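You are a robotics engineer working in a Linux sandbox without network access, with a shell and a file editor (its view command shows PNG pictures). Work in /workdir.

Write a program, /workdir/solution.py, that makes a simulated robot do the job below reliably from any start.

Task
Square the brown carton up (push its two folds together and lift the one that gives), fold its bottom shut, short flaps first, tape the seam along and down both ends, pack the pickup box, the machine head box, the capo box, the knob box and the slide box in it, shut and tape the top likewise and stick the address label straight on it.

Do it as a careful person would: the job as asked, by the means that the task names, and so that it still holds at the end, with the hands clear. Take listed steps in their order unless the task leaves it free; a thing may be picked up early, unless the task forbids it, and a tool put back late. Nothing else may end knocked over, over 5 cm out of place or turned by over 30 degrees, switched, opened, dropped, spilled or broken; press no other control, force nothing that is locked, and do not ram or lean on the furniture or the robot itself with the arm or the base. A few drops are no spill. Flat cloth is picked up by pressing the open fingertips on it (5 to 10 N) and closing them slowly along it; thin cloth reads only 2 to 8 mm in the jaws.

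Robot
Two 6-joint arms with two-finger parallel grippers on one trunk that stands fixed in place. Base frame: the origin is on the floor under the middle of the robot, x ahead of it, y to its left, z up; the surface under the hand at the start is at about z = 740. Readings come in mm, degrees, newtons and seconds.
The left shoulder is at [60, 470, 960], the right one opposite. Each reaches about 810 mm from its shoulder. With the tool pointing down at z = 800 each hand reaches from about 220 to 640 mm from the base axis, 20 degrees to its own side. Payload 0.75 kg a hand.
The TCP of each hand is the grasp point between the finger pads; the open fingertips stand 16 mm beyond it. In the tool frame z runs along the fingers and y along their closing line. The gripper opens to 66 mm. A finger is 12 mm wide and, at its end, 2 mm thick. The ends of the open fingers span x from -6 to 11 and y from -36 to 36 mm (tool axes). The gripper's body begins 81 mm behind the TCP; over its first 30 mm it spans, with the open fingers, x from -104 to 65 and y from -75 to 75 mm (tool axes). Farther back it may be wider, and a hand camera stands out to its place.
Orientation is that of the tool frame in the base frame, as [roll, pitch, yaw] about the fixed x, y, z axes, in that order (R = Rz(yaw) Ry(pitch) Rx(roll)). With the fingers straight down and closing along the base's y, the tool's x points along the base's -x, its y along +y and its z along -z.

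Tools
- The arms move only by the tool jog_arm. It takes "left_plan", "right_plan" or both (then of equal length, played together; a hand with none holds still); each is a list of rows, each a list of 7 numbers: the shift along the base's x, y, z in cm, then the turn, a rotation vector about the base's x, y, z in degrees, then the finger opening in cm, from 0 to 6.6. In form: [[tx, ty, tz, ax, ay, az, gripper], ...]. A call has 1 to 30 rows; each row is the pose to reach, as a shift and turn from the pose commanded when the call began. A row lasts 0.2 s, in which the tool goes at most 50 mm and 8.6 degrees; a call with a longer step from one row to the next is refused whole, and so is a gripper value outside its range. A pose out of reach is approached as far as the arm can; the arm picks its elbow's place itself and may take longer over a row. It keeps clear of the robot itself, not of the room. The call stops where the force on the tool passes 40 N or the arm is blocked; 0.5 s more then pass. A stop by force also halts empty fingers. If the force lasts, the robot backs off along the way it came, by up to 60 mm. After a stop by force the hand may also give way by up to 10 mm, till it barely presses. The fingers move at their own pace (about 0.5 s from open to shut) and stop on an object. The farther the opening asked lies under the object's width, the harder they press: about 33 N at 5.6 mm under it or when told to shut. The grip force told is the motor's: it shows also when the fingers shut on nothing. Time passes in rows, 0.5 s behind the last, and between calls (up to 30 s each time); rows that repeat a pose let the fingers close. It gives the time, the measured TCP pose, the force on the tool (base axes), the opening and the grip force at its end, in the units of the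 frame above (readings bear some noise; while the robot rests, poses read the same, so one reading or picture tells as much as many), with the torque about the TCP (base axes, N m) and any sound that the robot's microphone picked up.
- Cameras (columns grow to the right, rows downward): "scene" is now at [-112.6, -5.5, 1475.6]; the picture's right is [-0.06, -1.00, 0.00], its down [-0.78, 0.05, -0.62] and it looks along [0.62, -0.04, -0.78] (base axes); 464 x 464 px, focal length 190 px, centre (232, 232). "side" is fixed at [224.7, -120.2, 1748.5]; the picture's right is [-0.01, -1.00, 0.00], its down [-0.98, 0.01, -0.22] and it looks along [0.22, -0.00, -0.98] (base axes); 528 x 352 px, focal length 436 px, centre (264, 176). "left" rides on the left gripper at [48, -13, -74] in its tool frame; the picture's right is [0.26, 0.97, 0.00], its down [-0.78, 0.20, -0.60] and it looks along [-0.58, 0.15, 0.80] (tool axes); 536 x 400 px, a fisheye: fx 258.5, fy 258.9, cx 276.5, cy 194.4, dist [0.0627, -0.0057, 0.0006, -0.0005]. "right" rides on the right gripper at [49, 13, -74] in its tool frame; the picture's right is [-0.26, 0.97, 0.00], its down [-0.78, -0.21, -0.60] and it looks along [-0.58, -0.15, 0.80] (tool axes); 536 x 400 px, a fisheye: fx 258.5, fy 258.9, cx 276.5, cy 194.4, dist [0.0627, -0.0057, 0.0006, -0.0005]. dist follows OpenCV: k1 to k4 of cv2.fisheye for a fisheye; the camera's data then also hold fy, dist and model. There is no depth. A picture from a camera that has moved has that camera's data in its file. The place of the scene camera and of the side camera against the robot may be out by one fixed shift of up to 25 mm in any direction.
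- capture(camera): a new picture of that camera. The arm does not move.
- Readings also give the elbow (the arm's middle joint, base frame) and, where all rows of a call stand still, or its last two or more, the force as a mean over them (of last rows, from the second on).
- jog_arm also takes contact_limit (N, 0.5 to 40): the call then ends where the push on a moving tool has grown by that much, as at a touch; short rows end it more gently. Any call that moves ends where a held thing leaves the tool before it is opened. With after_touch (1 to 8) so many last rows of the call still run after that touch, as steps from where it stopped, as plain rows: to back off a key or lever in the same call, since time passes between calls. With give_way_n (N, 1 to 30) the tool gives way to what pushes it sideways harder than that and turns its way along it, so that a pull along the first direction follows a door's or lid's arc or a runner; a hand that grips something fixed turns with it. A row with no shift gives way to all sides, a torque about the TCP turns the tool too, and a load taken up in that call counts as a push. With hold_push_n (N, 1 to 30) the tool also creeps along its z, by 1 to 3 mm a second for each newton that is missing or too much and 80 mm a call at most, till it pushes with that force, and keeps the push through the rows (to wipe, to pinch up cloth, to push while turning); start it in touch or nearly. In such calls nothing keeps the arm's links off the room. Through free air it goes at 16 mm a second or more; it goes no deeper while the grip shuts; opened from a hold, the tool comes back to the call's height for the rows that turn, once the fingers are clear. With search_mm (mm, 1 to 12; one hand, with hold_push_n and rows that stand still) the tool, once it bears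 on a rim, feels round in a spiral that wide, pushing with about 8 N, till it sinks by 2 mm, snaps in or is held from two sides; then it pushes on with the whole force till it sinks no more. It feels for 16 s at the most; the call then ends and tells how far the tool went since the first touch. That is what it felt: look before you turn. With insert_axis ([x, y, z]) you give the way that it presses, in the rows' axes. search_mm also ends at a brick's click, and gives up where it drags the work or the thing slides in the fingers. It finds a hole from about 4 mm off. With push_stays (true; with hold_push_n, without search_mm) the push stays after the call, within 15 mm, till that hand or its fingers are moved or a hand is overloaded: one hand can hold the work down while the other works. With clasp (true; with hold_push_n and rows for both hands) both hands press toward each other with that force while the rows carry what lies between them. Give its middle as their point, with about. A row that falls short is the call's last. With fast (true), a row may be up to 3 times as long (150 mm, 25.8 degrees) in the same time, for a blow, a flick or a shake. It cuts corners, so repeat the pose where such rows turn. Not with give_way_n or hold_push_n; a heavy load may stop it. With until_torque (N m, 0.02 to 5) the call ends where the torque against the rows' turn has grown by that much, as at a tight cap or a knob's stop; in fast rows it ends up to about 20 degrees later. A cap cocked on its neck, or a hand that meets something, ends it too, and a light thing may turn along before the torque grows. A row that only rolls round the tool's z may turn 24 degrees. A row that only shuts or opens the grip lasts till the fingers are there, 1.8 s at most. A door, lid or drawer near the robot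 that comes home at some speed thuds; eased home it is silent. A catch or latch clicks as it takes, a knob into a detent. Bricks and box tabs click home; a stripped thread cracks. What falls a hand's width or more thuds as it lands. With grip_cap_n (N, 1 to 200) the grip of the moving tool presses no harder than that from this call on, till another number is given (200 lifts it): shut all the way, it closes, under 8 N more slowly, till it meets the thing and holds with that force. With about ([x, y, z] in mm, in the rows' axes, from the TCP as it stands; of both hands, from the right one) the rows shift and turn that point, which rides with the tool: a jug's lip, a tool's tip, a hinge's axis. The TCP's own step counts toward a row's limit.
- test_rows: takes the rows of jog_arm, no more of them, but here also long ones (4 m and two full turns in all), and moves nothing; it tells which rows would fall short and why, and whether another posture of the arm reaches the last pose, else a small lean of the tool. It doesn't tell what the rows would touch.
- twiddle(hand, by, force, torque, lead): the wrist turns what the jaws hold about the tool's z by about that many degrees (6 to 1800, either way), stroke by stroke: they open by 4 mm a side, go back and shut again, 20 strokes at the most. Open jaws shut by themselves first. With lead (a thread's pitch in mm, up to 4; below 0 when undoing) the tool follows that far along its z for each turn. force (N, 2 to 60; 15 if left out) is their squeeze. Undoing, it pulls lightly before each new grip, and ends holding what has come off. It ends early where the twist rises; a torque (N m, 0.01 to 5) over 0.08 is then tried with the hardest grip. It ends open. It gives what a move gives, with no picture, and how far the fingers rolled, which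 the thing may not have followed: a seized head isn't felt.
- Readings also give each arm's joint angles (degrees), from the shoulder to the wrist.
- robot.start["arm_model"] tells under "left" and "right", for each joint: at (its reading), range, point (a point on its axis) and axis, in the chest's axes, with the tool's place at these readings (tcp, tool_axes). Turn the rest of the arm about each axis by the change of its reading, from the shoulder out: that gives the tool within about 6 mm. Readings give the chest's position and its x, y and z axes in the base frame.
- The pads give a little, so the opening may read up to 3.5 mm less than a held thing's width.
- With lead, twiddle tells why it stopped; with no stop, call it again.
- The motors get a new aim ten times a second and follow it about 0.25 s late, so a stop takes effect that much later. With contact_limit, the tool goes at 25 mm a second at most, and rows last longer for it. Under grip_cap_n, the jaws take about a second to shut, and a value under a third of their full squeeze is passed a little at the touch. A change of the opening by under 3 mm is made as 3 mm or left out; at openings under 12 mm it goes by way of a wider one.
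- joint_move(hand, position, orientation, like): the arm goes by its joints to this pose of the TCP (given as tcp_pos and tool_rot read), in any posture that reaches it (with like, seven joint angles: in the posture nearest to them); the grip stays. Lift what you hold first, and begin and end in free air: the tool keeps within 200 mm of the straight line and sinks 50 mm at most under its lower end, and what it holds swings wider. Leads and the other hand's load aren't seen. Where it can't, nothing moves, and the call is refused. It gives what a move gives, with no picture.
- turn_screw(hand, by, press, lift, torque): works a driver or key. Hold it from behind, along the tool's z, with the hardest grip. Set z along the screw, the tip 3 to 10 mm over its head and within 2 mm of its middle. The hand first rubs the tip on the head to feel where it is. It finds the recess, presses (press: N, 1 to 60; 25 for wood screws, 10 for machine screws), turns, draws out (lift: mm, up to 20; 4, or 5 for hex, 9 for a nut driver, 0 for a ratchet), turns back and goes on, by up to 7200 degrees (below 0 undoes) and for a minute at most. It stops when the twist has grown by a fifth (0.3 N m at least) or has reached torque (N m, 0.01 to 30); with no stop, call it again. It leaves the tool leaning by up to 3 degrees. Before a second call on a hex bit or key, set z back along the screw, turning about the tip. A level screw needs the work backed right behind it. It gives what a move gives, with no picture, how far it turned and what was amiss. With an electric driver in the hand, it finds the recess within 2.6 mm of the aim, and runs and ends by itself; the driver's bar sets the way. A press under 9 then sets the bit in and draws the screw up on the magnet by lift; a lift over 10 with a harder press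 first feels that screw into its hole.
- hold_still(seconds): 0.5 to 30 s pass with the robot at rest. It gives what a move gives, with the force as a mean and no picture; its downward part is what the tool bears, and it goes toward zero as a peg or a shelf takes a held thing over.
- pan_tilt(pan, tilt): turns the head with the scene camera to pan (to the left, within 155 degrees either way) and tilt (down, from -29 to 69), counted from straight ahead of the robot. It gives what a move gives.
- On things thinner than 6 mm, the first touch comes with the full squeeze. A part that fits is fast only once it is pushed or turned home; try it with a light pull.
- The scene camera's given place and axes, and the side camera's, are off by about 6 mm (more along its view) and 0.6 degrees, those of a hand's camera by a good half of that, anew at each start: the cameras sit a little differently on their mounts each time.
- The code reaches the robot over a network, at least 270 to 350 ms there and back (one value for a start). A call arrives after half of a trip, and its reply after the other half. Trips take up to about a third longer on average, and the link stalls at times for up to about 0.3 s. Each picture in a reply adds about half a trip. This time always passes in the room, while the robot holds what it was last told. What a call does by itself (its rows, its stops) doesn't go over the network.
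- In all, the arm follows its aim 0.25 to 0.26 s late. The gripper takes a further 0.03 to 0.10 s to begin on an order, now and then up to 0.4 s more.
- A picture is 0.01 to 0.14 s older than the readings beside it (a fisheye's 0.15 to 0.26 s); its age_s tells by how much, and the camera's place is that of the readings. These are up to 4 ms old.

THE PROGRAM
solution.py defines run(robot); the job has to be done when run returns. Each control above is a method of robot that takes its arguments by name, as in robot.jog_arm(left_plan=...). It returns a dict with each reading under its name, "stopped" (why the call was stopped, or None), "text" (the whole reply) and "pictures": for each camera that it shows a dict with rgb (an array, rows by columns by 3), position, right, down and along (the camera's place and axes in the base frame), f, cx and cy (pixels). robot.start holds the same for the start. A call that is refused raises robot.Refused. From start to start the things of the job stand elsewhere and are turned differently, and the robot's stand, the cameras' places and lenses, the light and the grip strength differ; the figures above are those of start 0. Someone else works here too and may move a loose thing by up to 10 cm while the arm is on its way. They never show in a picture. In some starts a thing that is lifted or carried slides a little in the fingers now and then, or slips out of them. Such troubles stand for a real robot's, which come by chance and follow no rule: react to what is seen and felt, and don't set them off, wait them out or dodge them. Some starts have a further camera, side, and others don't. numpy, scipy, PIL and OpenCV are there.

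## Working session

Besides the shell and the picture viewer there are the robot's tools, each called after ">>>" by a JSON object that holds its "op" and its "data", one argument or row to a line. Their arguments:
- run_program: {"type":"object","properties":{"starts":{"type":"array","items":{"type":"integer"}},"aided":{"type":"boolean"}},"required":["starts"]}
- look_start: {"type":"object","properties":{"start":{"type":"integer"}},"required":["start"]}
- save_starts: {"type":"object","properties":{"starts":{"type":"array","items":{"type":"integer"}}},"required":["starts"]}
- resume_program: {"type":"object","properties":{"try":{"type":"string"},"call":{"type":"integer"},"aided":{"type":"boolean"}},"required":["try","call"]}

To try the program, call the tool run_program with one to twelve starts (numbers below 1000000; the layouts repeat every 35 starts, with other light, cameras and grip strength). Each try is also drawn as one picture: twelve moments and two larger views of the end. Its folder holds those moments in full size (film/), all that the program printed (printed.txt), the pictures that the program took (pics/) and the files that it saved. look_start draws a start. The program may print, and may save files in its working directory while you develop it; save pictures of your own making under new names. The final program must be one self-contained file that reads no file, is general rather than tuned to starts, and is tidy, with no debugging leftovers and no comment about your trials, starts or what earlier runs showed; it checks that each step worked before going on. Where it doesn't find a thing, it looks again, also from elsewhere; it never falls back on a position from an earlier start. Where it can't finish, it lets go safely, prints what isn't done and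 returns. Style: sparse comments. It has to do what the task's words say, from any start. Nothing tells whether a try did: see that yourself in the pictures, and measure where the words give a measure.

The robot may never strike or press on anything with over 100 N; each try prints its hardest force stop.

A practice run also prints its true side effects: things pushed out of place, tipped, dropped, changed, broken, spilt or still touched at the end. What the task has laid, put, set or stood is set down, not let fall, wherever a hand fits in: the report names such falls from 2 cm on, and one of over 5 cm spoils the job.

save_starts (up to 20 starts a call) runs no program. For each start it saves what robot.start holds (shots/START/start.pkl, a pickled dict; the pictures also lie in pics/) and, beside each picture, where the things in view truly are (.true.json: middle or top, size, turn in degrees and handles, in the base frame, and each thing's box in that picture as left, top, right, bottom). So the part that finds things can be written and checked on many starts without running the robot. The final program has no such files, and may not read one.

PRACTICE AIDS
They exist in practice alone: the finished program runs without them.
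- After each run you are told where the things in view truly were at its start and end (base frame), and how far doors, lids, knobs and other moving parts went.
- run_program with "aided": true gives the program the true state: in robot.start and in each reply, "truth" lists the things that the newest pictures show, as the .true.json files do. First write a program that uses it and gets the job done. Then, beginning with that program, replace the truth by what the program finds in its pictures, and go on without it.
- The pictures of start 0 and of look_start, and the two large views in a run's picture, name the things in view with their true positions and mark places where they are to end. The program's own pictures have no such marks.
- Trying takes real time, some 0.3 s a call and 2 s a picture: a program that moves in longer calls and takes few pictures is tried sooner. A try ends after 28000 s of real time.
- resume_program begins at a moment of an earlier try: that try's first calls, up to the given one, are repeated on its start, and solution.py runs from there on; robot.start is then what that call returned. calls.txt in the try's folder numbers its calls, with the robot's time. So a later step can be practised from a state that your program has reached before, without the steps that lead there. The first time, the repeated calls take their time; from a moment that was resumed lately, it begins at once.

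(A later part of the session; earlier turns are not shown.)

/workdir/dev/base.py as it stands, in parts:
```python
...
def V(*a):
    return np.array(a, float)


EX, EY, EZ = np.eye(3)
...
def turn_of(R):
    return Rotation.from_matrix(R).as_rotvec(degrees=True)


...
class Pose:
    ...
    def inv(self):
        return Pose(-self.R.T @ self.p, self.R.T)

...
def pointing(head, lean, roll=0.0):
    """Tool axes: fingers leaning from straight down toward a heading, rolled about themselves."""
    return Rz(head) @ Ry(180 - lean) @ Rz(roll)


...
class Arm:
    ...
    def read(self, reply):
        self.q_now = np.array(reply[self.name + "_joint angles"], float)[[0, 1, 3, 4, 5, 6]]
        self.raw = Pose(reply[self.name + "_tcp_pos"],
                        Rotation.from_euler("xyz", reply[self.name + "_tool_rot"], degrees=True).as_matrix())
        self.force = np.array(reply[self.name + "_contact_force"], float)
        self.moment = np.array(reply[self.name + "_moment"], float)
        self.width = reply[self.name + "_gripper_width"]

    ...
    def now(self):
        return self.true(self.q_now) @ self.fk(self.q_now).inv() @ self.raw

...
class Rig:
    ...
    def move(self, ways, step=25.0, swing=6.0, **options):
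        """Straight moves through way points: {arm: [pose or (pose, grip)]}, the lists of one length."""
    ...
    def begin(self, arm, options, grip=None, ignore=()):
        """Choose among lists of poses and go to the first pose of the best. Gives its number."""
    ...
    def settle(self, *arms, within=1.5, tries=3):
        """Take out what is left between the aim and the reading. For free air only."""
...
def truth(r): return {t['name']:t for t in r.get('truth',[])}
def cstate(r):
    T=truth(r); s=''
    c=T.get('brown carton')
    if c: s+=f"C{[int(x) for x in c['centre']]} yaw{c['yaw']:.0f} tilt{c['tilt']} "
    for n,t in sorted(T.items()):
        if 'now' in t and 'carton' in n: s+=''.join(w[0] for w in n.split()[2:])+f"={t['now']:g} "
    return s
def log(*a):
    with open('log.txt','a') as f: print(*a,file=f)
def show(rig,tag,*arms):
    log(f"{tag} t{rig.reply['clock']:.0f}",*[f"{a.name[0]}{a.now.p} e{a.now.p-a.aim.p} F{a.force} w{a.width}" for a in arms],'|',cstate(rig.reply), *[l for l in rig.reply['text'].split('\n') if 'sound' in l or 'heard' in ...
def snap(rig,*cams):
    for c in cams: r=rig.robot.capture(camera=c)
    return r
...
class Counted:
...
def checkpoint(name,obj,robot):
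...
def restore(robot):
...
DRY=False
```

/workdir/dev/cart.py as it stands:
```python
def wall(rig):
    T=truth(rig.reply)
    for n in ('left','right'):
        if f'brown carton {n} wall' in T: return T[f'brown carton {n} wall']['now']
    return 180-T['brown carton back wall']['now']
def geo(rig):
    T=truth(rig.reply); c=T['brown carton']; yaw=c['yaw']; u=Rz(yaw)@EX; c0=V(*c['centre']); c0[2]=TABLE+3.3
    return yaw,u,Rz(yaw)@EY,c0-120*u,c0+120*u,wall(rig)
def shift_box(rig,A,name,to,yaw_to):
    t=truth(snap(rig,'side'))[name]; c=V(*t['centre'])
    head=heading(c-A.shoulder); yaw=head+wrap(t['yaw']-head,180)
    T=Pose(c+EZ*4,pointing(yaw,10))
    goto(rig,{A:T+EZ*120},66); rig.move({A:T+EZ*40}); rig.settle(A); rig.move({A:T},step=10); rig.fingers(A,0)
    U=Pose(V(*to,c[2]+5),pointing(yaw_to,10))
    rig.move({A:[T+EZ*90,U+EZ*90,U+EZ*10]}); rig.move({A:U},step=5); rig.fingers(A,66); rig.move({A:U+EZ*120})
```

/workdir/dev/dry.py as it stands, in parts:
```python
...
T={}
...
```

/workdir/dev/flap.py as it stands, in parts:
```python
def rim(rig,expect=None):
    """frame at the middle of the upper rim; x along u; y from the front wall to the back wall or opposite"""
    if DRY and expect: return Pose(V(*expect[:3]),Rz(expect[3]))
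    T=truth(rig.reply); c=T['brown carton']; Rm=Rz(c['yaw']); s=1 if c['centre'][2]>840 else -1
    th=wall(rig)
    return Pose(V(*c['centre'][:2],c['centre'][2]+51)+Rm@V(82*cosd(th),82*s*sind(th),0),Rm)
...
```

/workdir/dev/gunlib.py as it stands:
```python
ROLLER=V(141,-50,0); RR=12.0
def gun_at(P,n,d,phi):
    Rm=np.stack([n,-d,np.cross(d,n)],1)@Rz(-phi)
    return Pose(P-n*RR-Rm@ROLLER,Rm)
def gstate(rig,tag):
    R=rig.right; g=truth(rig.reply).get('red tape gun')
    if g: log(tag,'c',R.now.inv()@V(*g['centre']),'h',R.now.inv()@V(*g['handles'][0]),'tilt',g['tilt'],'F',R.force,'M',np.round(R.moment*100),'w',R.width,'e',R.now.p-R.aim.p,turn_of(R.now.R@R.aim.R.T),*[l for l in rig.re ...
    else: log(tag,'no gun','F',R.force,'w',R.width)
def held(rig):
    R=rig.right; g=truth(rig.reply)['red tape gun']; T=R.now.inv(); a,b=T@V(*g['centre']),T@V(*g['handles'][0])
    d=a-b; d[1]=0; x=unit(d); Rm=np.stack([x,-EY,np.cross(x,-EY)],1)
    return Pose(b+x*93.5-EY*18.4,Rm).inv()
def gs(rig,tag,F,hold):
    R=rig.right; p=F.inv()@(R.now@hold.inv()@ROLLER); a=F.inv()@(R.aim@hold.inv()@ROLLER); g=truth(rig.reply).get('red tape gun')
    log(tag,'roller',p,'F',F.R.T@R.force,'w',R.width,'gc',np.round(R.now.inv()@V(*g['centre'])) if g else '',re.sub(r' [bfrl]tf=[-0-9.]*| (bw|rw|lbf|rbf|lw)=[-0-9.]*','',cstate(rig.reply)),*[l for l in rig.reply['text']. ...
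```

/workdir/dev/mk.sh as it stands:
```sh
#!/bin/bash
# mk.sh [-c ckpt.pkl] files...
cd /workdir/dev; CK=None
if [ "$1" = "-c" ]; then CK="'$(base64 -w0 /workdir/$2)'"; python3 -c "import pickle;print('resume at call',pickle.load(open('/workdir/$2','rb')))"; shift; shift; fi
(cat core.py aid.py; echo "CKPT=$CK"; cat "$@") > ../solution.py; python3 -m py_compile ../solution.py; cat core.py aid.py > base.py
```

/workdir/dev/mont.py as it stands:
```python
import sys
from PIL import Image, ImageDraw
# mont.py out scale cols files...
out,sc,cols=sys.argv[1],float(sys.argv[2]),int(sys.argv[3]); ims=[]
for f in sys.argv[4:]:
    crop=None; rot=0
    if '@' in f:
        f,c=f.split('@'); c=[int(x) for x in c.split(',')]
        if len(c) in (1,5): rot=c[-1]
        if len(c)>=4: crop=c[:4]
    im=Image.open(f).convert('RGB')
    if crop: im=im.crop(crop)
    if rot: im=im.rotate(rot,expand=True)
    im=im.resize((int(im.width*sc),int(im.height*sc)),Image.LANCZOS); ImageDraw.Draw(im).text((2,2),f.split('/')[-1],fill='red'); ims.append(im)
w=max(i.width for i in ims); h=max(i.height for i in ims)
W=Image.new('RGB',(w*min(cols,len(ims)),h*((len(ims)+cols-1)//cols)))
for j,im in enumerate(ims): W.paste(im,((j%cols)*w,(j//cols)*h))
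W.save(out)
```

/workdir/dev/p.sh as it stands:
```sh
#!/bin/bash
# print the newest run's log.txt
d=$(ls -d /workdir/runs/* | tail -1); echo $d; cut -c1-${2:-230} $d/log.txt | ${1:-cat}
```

>>> {"op": "resume_program", "data": {
  "try": "044_start20",
  "call": 248,
  "aided": true
}}

```text
start 20: the program ran to its end; ended at 476 s after 14 calls; force stops 1, the hardest at 40 N; side effects: pc gun is still touched; picture: runs/045_start20/film.png
truly, at the start (base frame, mm): brown carton middle [449.0, -114.0, 742.0], turned -72.0 degrees; pickup box middle [465.0, 287.0, 759.0], turned 102.0 degrees; brown carton inside top [407.0, -128.0, 823.0], turned -72.0 degrees; machine head box middle [428.0, 164.0, 756.0], turned 68.0 degrees; capo box middle [327.0, 122.0, 753.0], turned 124.0 degrees; knob box middle [588.0, 58.0, 754.0], turned -26.0 degrees; slide box middle [621.0, -58.0, 756.0], turned -55.0 degrees; address label middle [580.0, 274.0, 815.0], turned -99.0 degrees; brown carton left bottom flap middle [353.0, -104.0, 748.0], turned to 0.0 degrees (shut 90.0, open 0.0); brown carton front bottom flap middle [362.0, -143.0, 742.0], turned to 0.0 degrees (shut 90.0, open 0.0); brown carton left wall middle [436.0, -76.0, 748.0], turned to 2.0 degrees (shut 90.0, open 0.0); brown carton back bottom flap middle [413.0, -295.0, 751.0], turned to 0.0 degrees (shut 90.0, open 0.0); brown carton back wall middle [499.0, -266.0, 751.0], turned to 178.0 degrees (shut 90.0, open 0.0); brown carton left top flap middle [519.0, -49.0, 748.0], turned to 0.0 degrees (shut 90.0, open 0.0); brown carton front top flap middle [536.0, -86.0, 742.0], turned to 0.0 degrees (shut 90.0, open 0.0); brown carton back top flap middle [586.0, -237.0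, 751.0], turned to 0.0 degrees (shut 90.0, open 0.0)
truly, at the end (base frame, mm): brown carton middle [292.0, -205.0, 871.0], turned -62.0 degrees; pickup box middle [465.0, 287.0, 759.0], turned 102.0 degrees; brown carton inside top [364.0, -167.0, 916.0], turned -62.0 degrees; machine head box middle [428.0, 164.0, 756.0], turned 68.0 degrees; capo box middle [327.0, 122.0, 753.0], turned 124.0 degrees; knob box middle [599.0, 59.0, 754.0], turned -21.0 degrees; slide box middle [622.0, -59.0, 756.0], turned -55.0 degrees; address label middle [580.0, 274.0, 815.0], turned -99.0 degrees; red tape gun middle [544.0, -505.0, 1028.0], turned 151.0 degrees; brown carton left wall middle [309.0, -62.0, 871.0], turned to 87.6 degrees (shut 90.0, open 0.0); brown carton left bottom flap middle [326.0, -98.0, 918.0], turned to 90.0 degrees (shut 90.0, open 0.0); brown carton right wall middle [423.0, -277.0, 871.0], turned to 87.6 degrees (shut 90.0, open 0.0); brown carton right bottom flap middle [405.0, -240.0, 918.0], turned to 90.0 degrees (shut 90.0, open 0.0); brown carton left top flap middle [309.0, -63.0, 784.0], turned to 1.3 degrees (shut 90.0, open 0.0); brown carton back bottom flap middle [404.0, -153.0, 922.0], turned to 90.3 degrees (shut 90.0, open 0.0); brown carton right top flap middle [423.0, -277.0, 784.0], turned to -0.0 degrees (shut 90.0, open 0.0)
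truly, parts that move: brown carton left bottom flap turns from 90 (shut) to 0 (open) degrees: 0 at the start, 0 to 90 on the way, 90 at the end; brown carton front bottom flap turns from 90 (shut) to 0 (open) degrees: 0 at the start, 0 to 90.3 on the way, 90.3 at the end; brown carton left wall turns from 90 (shut) to 0 (open) degrees: 2 at the start, 2 to 87.6 on the way, 87.6 at the end; brown carton back bottom flap turns from 90 (shut) to 0 (open) degrees: 0 at the start, 0 to 90.3 on the way, 90.3 at the end; brown carton back wall turns from 90 (shut) to 0 (open) degrees: 178 at the start, 92.4 to 178 on the way, 92.4 at the end; brown carton left top flap turns from 90 (shut) to 0 (open) degrees: 0 at the start, 0 to 1.3 on the way, 1.3 at the end; brown carton front top flap turns from 90 (shut) to 0 (open) degrees: 0 at the start, 0 to 1.1 on the way, 0.2 at the end; brown carton back top flap turns from 90 (shut) to 0 (open) degrees: 0 at the start, 0 to 0 on the way, 0 at the end
```

```bash
cd /workdir; d=$(ls -d runs/* | tail -1)/pics; python3 dev/mont.py v/a.png 1 2 $(ls $d/*_left.png | tail -2) $(ls $d/*_right.png | tail -1) $(ls $d/*_side.png | tail -1)
```

```text
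(no output)
```

View /workdir/v/a.png

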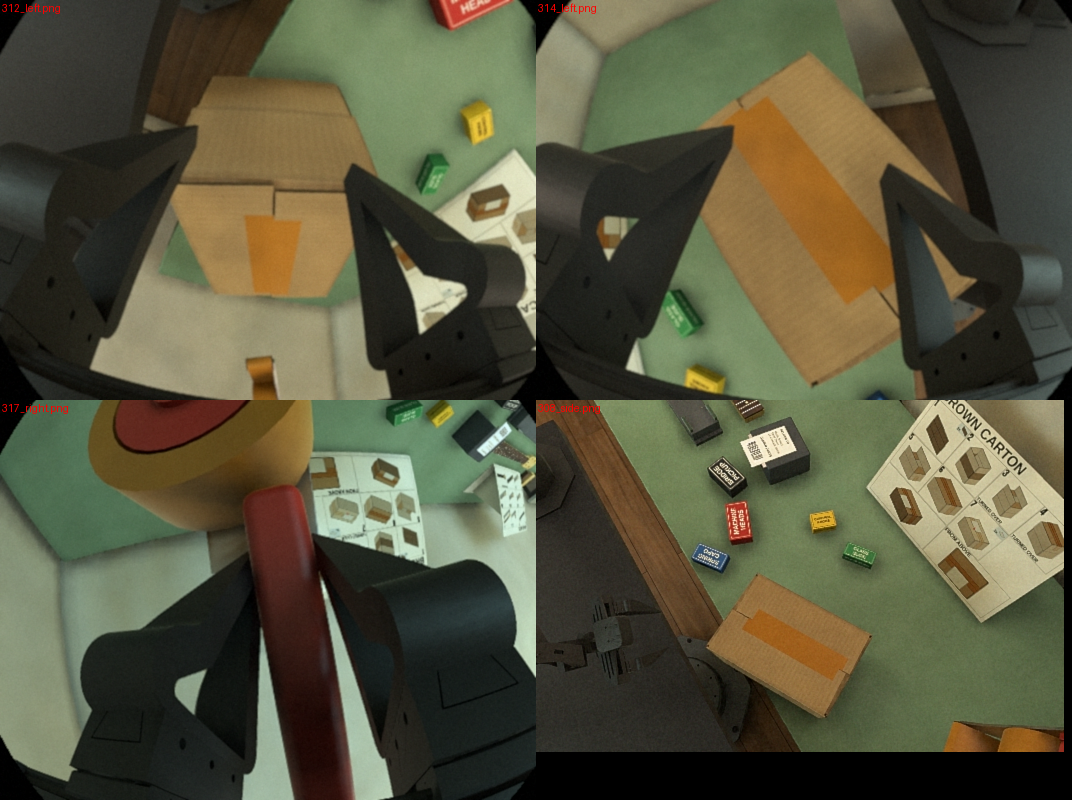

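```bash
cd /workdir/dev; cat > e31.py <<'E'
def run(robot):
    robot=Counted(robot); rig=restore(robot); L,R=rig.arms
    F,hold=rig.keep; snap(rig,'side'); F=F if DRY else rim(rig); u=F.R[:,0]; v=F.R[:,1]; log(F.p)
    at=lambda x,y,z,phi: gun_at(F@V(x,y,z-12),-EZ,-u,phi)@hold
    rig.move({R:at(250,0,80,12)})
    tests=[(95,52,-15,7),(30,52,-30,7),(-35,52,12,2),(95,-52,-50,7),(30,-52,-70,7),(-35,-52,12,4),(60,0,30,7),(60,0,12,0.5)]
    for x,y,phi,dep in tests:
        rig.move({R:[at(x,y,80,phi)]}); rig.move({R:at(x,y,24,phi)},step=12); rig.settle(R,within=1)
        log('TEST',x,y,phi,dep)
        rig.move({R:at(x,y,14-dep,phi)},step=3); gs(rig,' down',F,hold)
        rig.move({R:at(x-40,y,14-dep,phi)},step=4); gs(rig,' roll',F,hold)
        for z in (30,50,70,100):
            rig.move({R:at(x-40,y,z,phi)},step=10)
            if 'heard' in rig.reply['text']: gs(rig,f' up{z}',F,hold)
    rig.move({R:at(300,0,100,12)}); snap(rig,'side')
E
./mk.sh -c runs/045_start20/ck_end.pkl cart.py flap.py gunlib.py e31.py; python3 dry.py | tail -3
```

```text
resume at call 262
dry ok, clock 599
```

>>> {"op": "resume_program", "data": {
  "try": "045_start20",
  "call": 262,
  "aided": true
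}}

```text
start 20: the program ran to its end; ended at 612 s after 85 calls; force stops 0; side effects: pc gun is still touched; picture: runs/046_start20/film.png
truly, at the start (base frame, mm): brown carton middle [449.0, -114.0, 742.0], turned -72.0 degrees; pickup box middle [465.0, 287.0, 759.0], turned 102.0 degrees; brown carton inside top [407.0, -128.0, 823.0], turned -72.0 degrees; machine head box middle [428.0, 164.0, 756.0], turned 68.0 degrees; capo box middle [327.0, 122.0, 753.0], turned 124.0 degrees; knob box middle [588.0, 58.0, 754.0], turned -26.0 degrees; slide box middle [621.0, -58.0, 756.0], turned -55.0 degrees; address label middle [580.0, 274.0, 815.0], turned -99.0 degrees; brown carton left bottom flap middle [353.0, -104.0, 748.0], turned to 0.0 degrees (shut 90.0, open 0.0); brown carton front bottom flap middle [362.0, -143.0, 742.0], turned to 0.0 degrees (shut 90.0, open 0.0); brown carton left wall middle [436.0, -76.0, 748.0], turned to 2.0 degrees (shut 90.0, open 0.0); brown carton back bottom flap middle [413.0, -295.0, 751.0], turned to 0.0 degrees (shut 90.0, open 0.0); brown carton back wall middle [499.0, -266.0, 751.0], turned to 178.0 degrees (shut 90.0, open 0.0); brown carton left top flap middle [519.0, -49.0, 748.0], turned to 0.0 degrees (shut 90.0, open 0.0); brown carton front top flap middle [536.0, -86.0, 742.0], turned to 0.0 degrees (shut 90.0, open 0.0); brown carton back top flap middle [586.0, -237.0, 751.0], turned to 0.0 degrees (shut 90.0, open 0.0)
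truly, at the end (base frame, mm): brown carton middle [293.0, -205.0, 871.0], turned -62.0 degrees; pickup box middle [465.0, 287.0, 759.0], turned 102.0 degrees; brown carton inside top [365.0, -167.0, 916.0], turned -62.0 degrees; machine head box middle [428.0, 164.0, 756.0], turned 68.0 degrees; capo box middle [327.0, 122.0, 753.0], turned 124.0 degrees; knob box middle [599.0, 59.0, 754.0], turned -21.0 degrees; slide box middle [622.0, -59.0, 756.0], turned -55.0 degrees; address label middle [580.0, 274.0, 815.0], turned -99.0 degrees; red tape gun middle [537.0, -503.0, 1150.0], turned 155.0 degrees; brown carton left wall middle [309.0, -62.0, 871.0], turned to 87.6 degrees (shut 90.0, open 0.0); brown carton left bottom flap middle [327.0, -99.0, 918.0], turned to 89.7 degrees (shut 90.0, open 0.0); brown carton left top flap middle [310.0, -63.0, 784.0], turned to 1.3 degrees (shut 90.0, open 0.0); brown carton back bottom flap middle [404.0, -153.0, 922.0], turned to 90.0 degrees (shut 90.0, open 0.0); label feeder middle [606.0, 270.0, 777.0], turned -99.0 degrees; brown carton back wall middle [440.0, -134.0, 871.0], turned to 92.4 degrees (shut 90.0, open 0.0); brown carton right bottom flap middle [406.0, -241.0, 918.0], turned to 89.7 degrees (shut 90.0, open 0.0)
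truly, parts that move: brown carton left bottom flap turns from 90 (shut) to 0 (open) degrees: 0 at the start, 0 to 90 on the way, 89.7 at the end; brown carton front bottom flap turns from 90 (shut) to 0 (open) degrees: 0 at the start, 0 to 90.3 on the way, 90 at the end; brown carton left wall turns from 90 (shut) to 0 (open) degrees: 2 at the start, 2 to 87.6 on the way, 87.6 at the end; brown carton back bottom flap turns from 90 (shut) to 0 (open) degrees: 0 at the start, 0 to 90.3 on the way, 90 at the end; brown carton back wall turns from 90 (shut) to 0 (open) degrees: 178 at the start, 92.4 to 178 on the way, 92.4 at the end; brown carton left top flap turns from 90 (shut) to 0 (open) degrees: 0 at the start, 0 to 1.3 on the way, 1.3 at the end; brown carton front top flap turns from 90 (shut) to 0 (open) degrees: 0 at the start, 0 to 0.2 on the way, 0.2 at the end; brown carton back top flap turns from 90 (shut) to 0 (open) degrees: 0 at the start, 0 to 0 on the way, 0 at the end
```

```bash
cd /workdir; dev/p.sh cat 220 | sed -E 's/ (bbf|fbf)=[0-9.]*//g; s/w 21.7 gc[^]]*\]//'; d=$(ls -d runs/* | tail -1)/pics; python3 dev/mont.py v/a.png 3 1 $(ls $d/*_side.png | tail -1)@150,160,360,330
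```

```text
/workdir/runs/046_start20
[ 366.  -169.6  922. ]
TEST 95 52 -15 7
 down roller [96.9 54.6 14.6] F [-1.   3.2  5.5]  C[292, -205, 871] yaw-62 tilt90 
 roll roller [61.8 56.1 14.7] F [ 2.6 -3.6  1. ]  C[292, -205, 871] yaw-62 tilt90 
TEST 30 52 -30 7
 down roller [36.6 58.6 15.8] F [-4.6  4.   7.8]  C[292, -205, 871] yaw-62 tilt90 
 roll roller [-3.  57.3 15.9] F [ 4.  -3.7 -0.3]  C[292, -205, 871] yaw-62 tilt90 
TEST -35 52 12 2
 down roller [-34.5  50.9  13.2] F [-1.1  6.2 -1.4]  C[292, -205, 871] yaw-62 tilt90 
 roll roller [-73.9  52.9  13.1] F [ 0.8 -3.5 -5.7]  C[292, -205, 871] yaw-62 tilt90 
TEST 95 -52 -50 7
 down roller [ 99.2 -47.3  15.2] F [-1.1 -0.1  5.6]  C[292, -205, 871] yaw-62 tilt90 
 roll roller [ 60.4 -50.1  14. ] F [ 4.1 -1.7  2. ]  C[292, -205, 871] yaw-62 tilt90 
TEST 30 -52 -70 7
 down roller [ 33.8 -50.3  15.4] F [-1.9  0.5  3.7]  C[292, -205, 871] yaw-62 tilt90 
 roll roller [ -5.5 -50.9  14.7] F [ 6.  -3.2 -0.2]  C[292, -205, 871] yaw-62 tilt90 
TEST -35 -52 12 4
 down roller [-37.4 -49.8  12.5] F [0.2 2.4 5.3]  C[291, -204, 872] yaw-62 tilt90 
 roll roller [-75.6 -51.1  10.7] F [ 1.7 -3.  -4.6]  C[286, -201, 873] yaw-62 tilt89 
TEST 60 0 30 7
 down roller [55.2  2.8 12.3] F [1.5 0.1 1.7]  C[293, -205, 871] yaw-62 tilt90 
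 roll roller [18.1  0.7 12.5] F [ 2.1  2.6 -0.2]  C[293, -205, 871] yaw-62 tilt90 
TEST 60 0 12 0.5
 down roller [57.8 -0.1 13.1] F [ 1.   0.8 -1.2]  C[293, -205, 871] yaw-62 tilt90 
 roll roller [18.3  0.4 14.6] F [ 0.4  4.2 -2.5]  C[293, -205, 871] yaw-62 tilt90 
```

View /workdir/v/a.png

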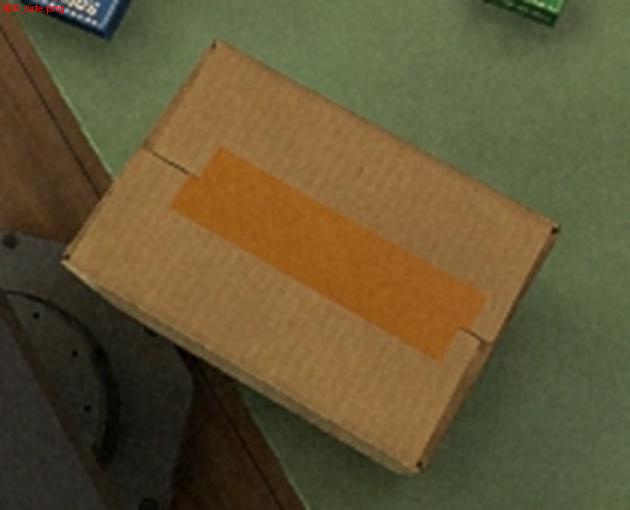

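```bash
cd /workdir/dev; python3 - <<'E'
s=open('e31.py').read()
s=s.replace("F,hold=rig.keep; snap(rig,'side');","F,hold=rig.keep; snap(rig,'right'); h0=hold; hold=held(rig) if not DRY else hold; log(hold.p,turn_of(hold.R@h0.R.T)); snap(rig,'side');")
s=s.replace("tests=[(95,52,-15,7),(30,52,-30,7),(-35,52,12,2),(95,-52,-50,7),(30,-52,-70,7),(-35,-52,12,4),(60,0,30,7),(60,0,12,0.5)]","tests=[(95,52,12,7),(30,52,12,14),(60,0,12,7),(60,0,12,14),(95,-52,-20,14),(30,-52,-50,14),(60,0,-20,14),(60,0,-50,14),(60,0,-70,14)]")
s=s.replace("        rig.move({R:[at(x,y,80,phi)]});","        hold=held(rig) if not DRY and 'red tape gun' in truth(rig.reply) else hold\n        rig.move({R:[at(x,y,80,phi)]});")
open('e31.py','w').write(s)
E
./mk.sh -c runs/045_start20/ck_end.pkl cart.py flap.py gunlib.py e31.py; python3 dry.py | tail -3
```

```text
resume at call 262
dry ok, clock 615
```

>>> {"op": "resume_program", "data": {
  "try": "045_start20",
  "call": 262,
  "aided": true
}}

```text
start 20: the program ran to its end; ended at 637 s after 104 calls; force stops 0; side effects: pc gun is still touched; picture: runs/047_start20/film.png
truly, at the start (base frame, mm): brown carton middle [449.0, -114.0, 742.0], turned -72.0 degrees; pickup box middle [465.0, 287.0, 759.0], turned 102.0 degrees; brown carton inside top [407.0, -128.0, 823.0], turned -72.0 degrees; machine head box middle [428.0, 164.0, 756.0], turned 68.0 degrees; capo box middle [327.0, 122.0, 753.0], turned 124.0 degrees; knob box middle [588.0, 58.0, 754.0], turned -26.0 degrees; slide box middle [621.0, -58.0, 756.0], turned -55.0 degrees; address label middle [580.0, 274.0, 815.0], turned -99.0 degrees; brown carton left bottom flap middle [353.0, -104.0, 748.0], turned to 0.0 degrees (shut 90.0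, open 0.0); brown carton front bottom flap middle [362.0, -143.0, 742.0], turned to 0.0 degrees (shut 90.0, open 0.0); brown carton left wall middle [436.0, -76.0, 748.0], turned to 2.0 degrees (shut 90.0, open 0.0); brown carton back bottom flap middle [413.0, -295.0, 751.0], turned to 0.0 degrees (shut 90.0, open 0.0); brown carton back wall middle [499.0, -266.0, 751.0], turned to 178.0 degrees (shut 90.0, open 0.0); brown carton left top flap middle [519.0, -49.0, 748.0], turned to 0.0 degrees (shut 90.0, open 0.0); brown carton front top flap middle [536.0, -86.0, 742.0], turned to 0.0 degrees (shut 90.0, open 0.0); brown carton back top flap middle [586.0, -237.0, 751.0], turned to 0.0 degrees (shut 90.0, open 0.0)
truly, at the end (base frame, mm): brown carton middle [290.0, -206.0, 871.0], turned -62.0 degrees; pickup box middle [465.0, 287.0, 759.0], turned 102.0 degrees; brown carton inside top [362.0, -168.0, 916.0], turned -62.0 degrees; machine head box middle [428.0, 164.0, 756.0], turned 68.0 degrees; capo box middle [327.0, 122.0, 753.0], turned 124.0 degrees; knob box middle [599.0, 59.0, 754.0], turned -21.0 degrees; slide box middle [622.0, -59.0, 756.0], turned -55.0 degrees; address label middle [580.0, 274.0, 815.0], turned -99.0 degrees; red tape gun middle [540.0, -506.0, 1149.0], turned 123.0 degrees; brown carton left wall middle [307.0, -63.0, 871.0], turned to 87.6 degrees (shut 90.0, open 0.0); brown carton left bottom flap middle [324.0, -99.0, 918.0], turned to 89.8 degrees (shut 90.0, open 0.0); brown carton left top flap middle [307.0, -64.0, 784.0], turned to 1.3 degrees (shut 90.0, open 0.0); brown carton back bottom flap middle [402.0, -154.0, 922.0], turned to 90.1 degrees (shut 90.0, open 0.0); label feeder middle [606.0, 270.0, 777.0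], turned -99.0 degrees; brown carton back wall middle [438.0, -135.0, 871.0], turned to 92.4 degrees (shut 90.0, open 0.0); brown carton right bottom flap middle [404.0, -241.0, 918.0], turned to 89.8 degrees (shut 90.0, open 0.0)
truly, parts that move: brown carton left bottom flap turns from 90 (shut) to 0 (open) degrees: 0 at the start, 0 to 90 on the way, 89.8 at the end; brown carton front bottom flap turns from 90 (shut) to 0 (open) degrees: 0 at the start, 0 to 90.3 on the way, 90.1 at the end; brown carton left wall turns from 90 (shut) to 0 (open) degrees: 2 at the start, 2 to 87.6 on the way, 87.6 at the end; brown carton back bottom flap turns from 90 (shut) to 0 (open) degrees: 0 at the start, 0 to 90.3 on the way, 90.1 at the end; brown carton back wall turns from 90 (shut) to 0 (open) degrees: 178 at the start, 92.4 to 178 on the way, 92.4 at the end; brown carton left top flap turns from 90 (shut) to 0 (open) degrees: 0 at the start, 0 to 1.3 on the way, 1.3 at the end; brown carton front top flap turns from 90 (shut) to 0 (open) degrees: 0 at the start, 0 to 0 on the way, 0 at the end; brown carton back top flap turns from 90 (shut) to 0 (open) degrees: 0 at the start, 0 to 0 on the way, 0 at the end
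```

```bash
cd /workdir; dev/p.sh cat 220 | sed -E 's/ (bbf|fbf)=[0-9.]*//g; s/w 21.7 //; s/C\[[^]]*\] yaw-6. //'; d=$(ls -d runs/* | tail -1)/pics; python3 dev/mont.py v/a.png 2 1 $(ls $d/*_side.png | tail -1)@150,160,360,330
```

```text
/workdir/runs/047_start20
[-54.4 -18.8   3.6] [0. 8. 0.]
[ 366.  -169.6  922. ]
TEST 95 52 12 7
 down roller [87.7 55.7 13.2] F [ 0.8 -0.1  5. ] gc [ 38. -16.  40.] tilt90 
 roll roller [53.6 55.4 13.4] F [1.7 3.3 2.4] gc [ 38. -17.  40.] tilt90 
TEST 30 52 12 14
 down roller [23.4 60.5 10.2] F [ 1.2  3.  10.1] w 21.9 gc [ 38. -16.  40.] tilt90 
 roll roller [-12.4  58.5   9.5] F [ 1.2 -3.3 -1.6] w 22.0 gc [ 38. -14.  40.] tilt90 
TEST 60 0 12 7
 down roller [57.7  3.1 10.7] F [1.1 3.5 3.7] w 21.8 gc [ 38. -15.  39.] tilt90  heard: rip
 roll roller [18.5  0.7 10.7] F [0.6 2.2 0.9] w 21.8 gc [ 38. -16.  40.] tilt90 
 up100 roller [19.4 -2.1 98.3] F [-0.3 -3.5 -7. ] w 21.8 gc [ 38. -15.  40.] tilt90  heard: snap
TEST 60 0 12 14
 down roller [54.1  7.3 10.5] F [1.2 3.2 7.8] w 21.8 gc [ 38. -16.  39.] tilt90  heard: rip
 roll roller [17.6  3.4 10.7] F [2.  3.3 3.4] w 21.8 gc [ 39. -15.  40.] tilt90  heard: rip, rip
 up100 roller [19.7 -1.3 99. ] F [ 0.5 -3.4 -6.9] w 21.8 gc [ 39. -15.  39.] tilt90  heard: snap
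TEST 95 -52 -20 14
 down roller [ 97.  -40.1  15.5] F [-2.7  1.5 16.1] gc [ 39. -16.  37.] tilt90 
 roll roller [ 67.4 -42.8  14.9] F [ 3.1 -1.3  6.3] gc [ 39. -18.  37.] tilt90 
TEST 30 -52 -50 14
 down roller [ 36.8 -44.1  14.9] F [-2.2 -0.4  6.6] gc [ 39. -17.  37.] tilt90 
 roll roller [ -1.6 -47.8  12.9] F [ 5.1 -1.5  2.4] w 21.8 gc [ 39. -18.  37.] tilt90 
TEST 60 0 -20 14
 down roller [64.5 10.1 14.5] F [-3.5  1.2 13.2] gc [ 39. -16.  36.] tilt90  heard: rip
 roll roller [30.3  7.  14.7] F [ 2.7 -2.9  3.9] gc [ 40. -18.  37.] tilt90  heard: rip
TEST 60 0 -50 14
 down roller [65.7  3.3 14.7] F [-1.4  0.8  5.3] gc [ 40. -17.  37.] tilt90  heard: rip
 roll roller [28.1  0.9 12.6] F [ 4.1 -2.4  1.6] gc [ 40. -18.  37.] tilt90  heard: rip, rip
TEST 60 0 -70 14
 down roller [61.6  4.8 14.9] F [-2.   0.4  3.1] gc [ 39. -16.  36.] tilt90  heard: rip
 roll roller [24.7  0.2 14.4] F [ 4.4 -2.7  1.9] gc [ 40. -16.  36.] tilt90  heard: rip, rip
```

View /workdir/v/a.png

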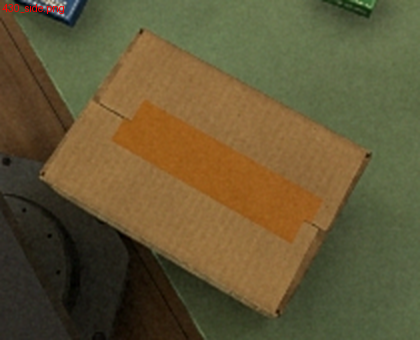

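```bash
cd /workdir/dev; cat > e32.py <<'E'
def run(robot):
    robot=Counted(robot); rig=restore(robot); L,R=rig.arms
    F,hold=rig.keep; snap(rig,'right'); hold=held(rig) if not DRY else hold; snap(rig,'side'); F=F if DRY else rim(rig); u=F.R[:,0]; v=F.R[:,1]
    at=lambda x,y,z,phi: gun_at(F@V(x,y,z-12),-EZ,-u,phi)@hold
    def go(x,y,z,phi,step=10,always=False):
        rig.move({R:at(x,y,z,phi)},step=step,swing=3); p=F.inv()@(R.now@hold.inv()@ROLLER)
        h=[l[7:] for l in rig.reply['text'].split('\n') if 'heard' in l]
        if h or always: log('  ',(x,y,z,phi),p,'F',F.R.T@R.force,cstate(rig.reply)[:32],*h)
        return ''.join(h)
    def away(x,y,phi):
        for z in range(40,200,10):
            if 'snap' in go(x,y,z,phi): break
    go(250,0,80,12,25)
    for phi in (-30,12):
        log('cut',phi); go(60,0,60,phi,25); go(60,0,24,phi); rig.settle(R,within=1)
        for z in (14,12,11,10,9,8,7,5,3):
            if go(60,0,z,phi,2,True): break
        go(40,0,z,phi,4,True); away(40,0,phi)
    log('tilt'); go(60,0,24,12); go(60,0,4,12,3); go(40,0,4,12,4); go(40,0,22,12,4)
    for phi in (25,35,45): go(40,0,22+max(0,phi-35),phi,4,True)
    go(40,0,40,12); away(40,0,12)
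    for y in (10,16,22,28):
        log('side',y); go(60,y,24,12,20); rig.settle(R); 
        if go(60,y,3,12,3,True): away(60,y,12)
        go(60,y,40,12)
    go(170,0,60,12,25)
    Rm=pointing(0,45); T=lambda p: F@Pose(np.asarray(p,float)-Rm[:,2]*16,Rm)
    rig.begin(L,[[T((-30,0,60)),T((-30,0,0))]],66,('carton',)); rig.move({L:T((-30,0,20))}); rig.settle(L); rig.move({L:T((-30,0,-18))},step=5); show(rig,'hold',L)
    checkpoint('w',rig,robot)
    log('wall'); go(160,0,-50,12,20); rig.settle(R)
    for x in (138,132,128,124,120,116,112):
        if go(x,0,-50,12,3,True): break
    for z in (-30,-10,0): go(x,0,z,12,4,True)
    snap(rig,'scene')
    checkpoint('x',rig,robot)
E
./mk.sh -c runs/045_start20/ck_end.pkl cart.py flap.py gunlib.py e32.py; python3 dry.py | tail -3
```

```text
resume at call 262
dry ok, clock 638
```

>>> {"op": "resume_program", "data": {
  "try": "045_start20",
  "call": 262,
  "aided": true
}}

```text
start 20: the program ran to its end; ended at 606 s after 89 calls; force stops 0; side effects: pc carton back bottom is still touched; pc carton front bottom is still touched; pc gun is still touched; picture: runs/048_start20/film.png
truly, at the start (base frame, mm): brown carton middle [449.0, -114.0, 742.0], turned -72.0 degrees; pickup box middle [465.0, 287.0, 759.0], turned 102.0 degrees; brown carton inside top [407.0, -128.0, 823.0], turned -72.0 degrees; machine head box middle [428.0, 164.0, 756.0], turned 68.0 degrees; capo box middle [327.0, 122.0, 753.0], turned 124.0 degrees; knob box middle [588.0, 58.0, 754.0], turned -26.0 degrees; slide box middle [621.0, -58.0, 756.0], turned -55.0 degrees; address label middle [580.0, 274.0, 815.0], turned -99.0 degrees; brown carton left bottom flap middle [353.0, -104.0, 748.0], turned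 to 0.0 degrees (shut 90.0, open 0.0); brown carton front bottom flap middle [362.0, -143.0, 742.0], turned to 0.0 degrees (shut 90.0, open 0.0); brown carton left wall middle [436.0, -76.0, 748.0], turned to 2.0 degrees (shut 90.0, open 0.0); brown carton back bottom flap middle [413.0, -295.0, 751.0], turned to 0.0 degrees (shut 90.0, open 0.0); brown carton back wall middle [499.0, -266.0, 751.0], turned to 178.0 degrees (shut 90.0, open 0.0); brown carton left top flap middle [519.0, -49.0, 748.0], turned to 0.0 degrees (shut 90.0, open 0.0); brown carton front top flap middle [536.0, -86.0, 742.0], turned to 0.0 degrees (shut 90.0, open 0.0); brown carton back top flap middle [586.0, -237.0, 751.0], turned to 0.0 degrees (shut 90.0, open 0.0)
truly, at the end (base frame, mm): brown carton middle [292.0, -206.0, 872.0], turned -62.0 degrees; pickup box middle [465.0, 287.0, 759.0], turned 102.0 degrees; brown carton inside top [363.0, -167.0, 916.0], turned -62.0 degrees; machine head box middle [428.0, 164.0, 756.0], turned 68.0 degrees; capo box middle [327.0, 122.0, 753.0], turned 124.0 degrees; knob box middle [599.0, 59.0, 754.0], turned -21.0 degrees; slide box middle [622.0, -59.0, 756.0], turned -55.0 degrees; address label middle [580.0, 274.0, 815.0], turned -99.0 degrees; brown carton left bottom flap middle [326.0, -99.0, 918.0], turned to 89.9 degrees (shut 90.0, open 0.0); brown carton front bottom flap middle [327.0, -186.0, 922.0], turned to 90.2 degrees (shut 90.0, open 0.0); brown carton back bottom flap middle [403.0, -153.0, 923.0], turned to 90.2 degrees (shut 90.0, open 0.0); red tape gun middle [458.0, -348.0, 1051.0], turned 119.0 degrees; brown carton left wall middle [308.0, -62.0, 871.0], turned to 87.6 degrees (shut 90.0, open 0.0); brown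 carton back wall middle [439.0, -135.0, 872.0], turned to 92.4 degrees (shut 90.0, open 0.0); brown carton right bottom flap middle [405.0, -241.0, 919.0], turned to 89.9 degrees (shut 90.0, open 0.0); brown carton right wall middle [423.0, -278.0, 873.0], turned to 87.6 degrees (shut 90.0, open 0.0)
truly, parts that move: brown carton left bottom flap turns from 90 (shut) to 0 (open) degrees: 0 at the start, 0 to 90 on the way, 89.9 at the end; brown carton front bottom flap turns from 90 (shut) to 0 (open) degrees: 0 at the start, 0 to 90.3 on the way, 90.2 at the end; brown carton left wall turns from 90 (shut) to 0 (open) degrees: 2 at the start, 2 to 87.6 on the way, 87.6 at the end; brown carton back bottom flap turns from 90 (shut) to 0 (open) degrees: 0 at the start, 0 to 90.3 on the way, 90.2 at the end; brown carton back wall turns from 90 (shut) to 0 (open) degrees: 178 at the start, 92.4 to 178 on the way, 92.4 at the end; brown carton left top flap turns from 90 (shut) to 0 (open) degrees: 0 at the start, 0 to 1.3 on the way, 1.3 at the end; brown carton front top flap turns from 90 (shut) to 0 (open) degrees: 0 at the start, 0 to 0 on the way, 0 at the end; brown carton back top flap turns from 90 (shut) to 0 (open) degrees: 0 at the start, 0 to 0 on the way, 0 at the end
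```

```bash
cd /workdir; dev/p.sh cat 220 | sed -E 's/ (bbf|fbf)=[0-9.]*//g; s/w 21.7 //; s/ yaw-6. / /; s/, -20., 87.\]//; s/  */ /g'
```

```text
/workdir/runs/048_start20
cut -30
 (60, 0, 14, -30) [60.3 2.5 16.7] F [-0.6 -0.8 2.6] C[292 tilt90 rip
 (40, 0, 14, -30) [41.5 1.1 16.7] F [ 3.5 -3.9 -3.8] C[292 tilt90 
 (40, 0, 110, -30) [ 36. -1.6 108.3] F [ 2.9 -3.3 -8. ] C[292 tilt90 snap
cut 12
 (60, 0, 14, 12) [60.7 -0.2 15.5] F [ 0.1 4.2 -1.5] C[292 tilt90 
 (60, 0, 12, 12) [60.5 -0.2 13.5] F [ 0.3 3.2 -0.5] C[292 tilt90 
 (60, 0, 11, 12) [59.9 1.1 13.4] F [1.1 4. 0.8] C[292 tilt90 
 (60, 0, 10, 12) [59.2 1.9 13.5] F [1.7 3.5 0.5] C[292 tilt90 
 (60, 0, 9, 12) [59.5 1.8 13.4] F [0.6 4.5 1.9] C[292 tilt90 rip
 (40, 0, 9, 12) [39. 0.9 13.4] F [ 1.2 4.7 -0.5] C[292 tilt90 
 (40, 0, 100, 12) [ 39.5 -2.6 100.7] F [-0.7 -4.1 -7.6] C[292 tilt90 snap
tilt
 (60, 0, 4, 12) [55.7 5.4 13.2] F [0.5 2.2 6. ] C[292 tilt90 rip
 (40, 0, 4, 12) [38.5 3.6 13.4] F [2.2 4. 4.1] C[292 tilt90 rip
 (40, 0, 22, 25) [40.4 -3. 20.8] F [-1.2 1. -3. ] C[292 tilt90 
 (40, 0, 22, 35) [39.2 -2.6 19.7] F [-0.5 -0.4 -3.1] C[292 tilt90 
 (40, 0, 32, 45) [39.4 -2.3 28.1] F [-0.9 -0.2 -3.5] C[292 tilt90 
 (40, 0, 110, 12) [ 39.4 -0.3 109.4] F [-0.1 -3.2 -8.5] C[292 tilt90 snap
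side 10
 (60, 10, 3, 12) [53.6 18.1 12. ] F [1.4 2.4 8.8] C[292 tilt90 rip
 (60, 10, 110, 12) [ 60.1 8.3 109.8] F [-1.5 -3.4 -8.2] C[292 tilt90 snap
side 16
 (60, 16, 3, 12) [52.5 23.5 10.9] F [1.7 1.9 9.7] C[292 tilt90 
side 22
 (60, 22, 3, 12) [51.2 28.2 11. ] F [2. 2.7 9.5] C[292 tilt90 
side 28
 (60, 28, 3, 12) [56.3 33.8 11.1] F [2. 1.3 6.8] C[292 tilt90 
hold t588 l[ 348.4 -139.1 942.9] e[ 1.8 -6. 27.6] F[ 1. -2.8 14.8] w66.0 | C[292 tilt90 bw=92.4 lbf=89.9 lw=87.6 rbf=89.9 rw=87.6 
CHECKPOINT w 339
wall
 (138, 0, -50, 12) [141.7 -0.5 -49.9] F [ 3.1 3.7 -3.8] C[292 tilt90 
 (132, 0, -50, 12) [140.1 -0.2 -50.6] F [ 4.4 4.8 -3.3] C[292 tilt90 
 (128, 0, -50, 12) [138.4 -0.7 -50.7] F [ 6. 3.6 -2.7] C[292 tilt90 
 (124, 0, -50, 12) [137. -0.8 -51.3] F [ 5.7 4.2 -3.1] C[292 tilt90 
 (120, 0, -50, 12) [135.3 0. -52. ] F [ 6.1 4.4 -3.2] C[292 tilt90 
 (116, 0, -50, 12) [132.5 -0.1 -51.9] F [ 7.4 4.1 -2.3] C[292 tilt90 
 (112, 0, -50, 12) [130.3 -0.1 -52.4] F [ 7.9 3.4 -3. ] C[292 tilt90 
 (112, 0, -30, 12) [128.9 -1.7 -32.5] F [ 4.7 0.2 -7.9] C[292 tilt90 rip
 (112, 0, -10, 12) [128.9 -1.2 -12.4] F [ 4.9 0.1 -6.6] C[292 tilt90 rip
 (112, 0, 0, 12) [126.9 -1.9 -1.8] F [ 5.1 0.7 -6.5] C[291 tilt90 
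CHECKPOINT x 351
```

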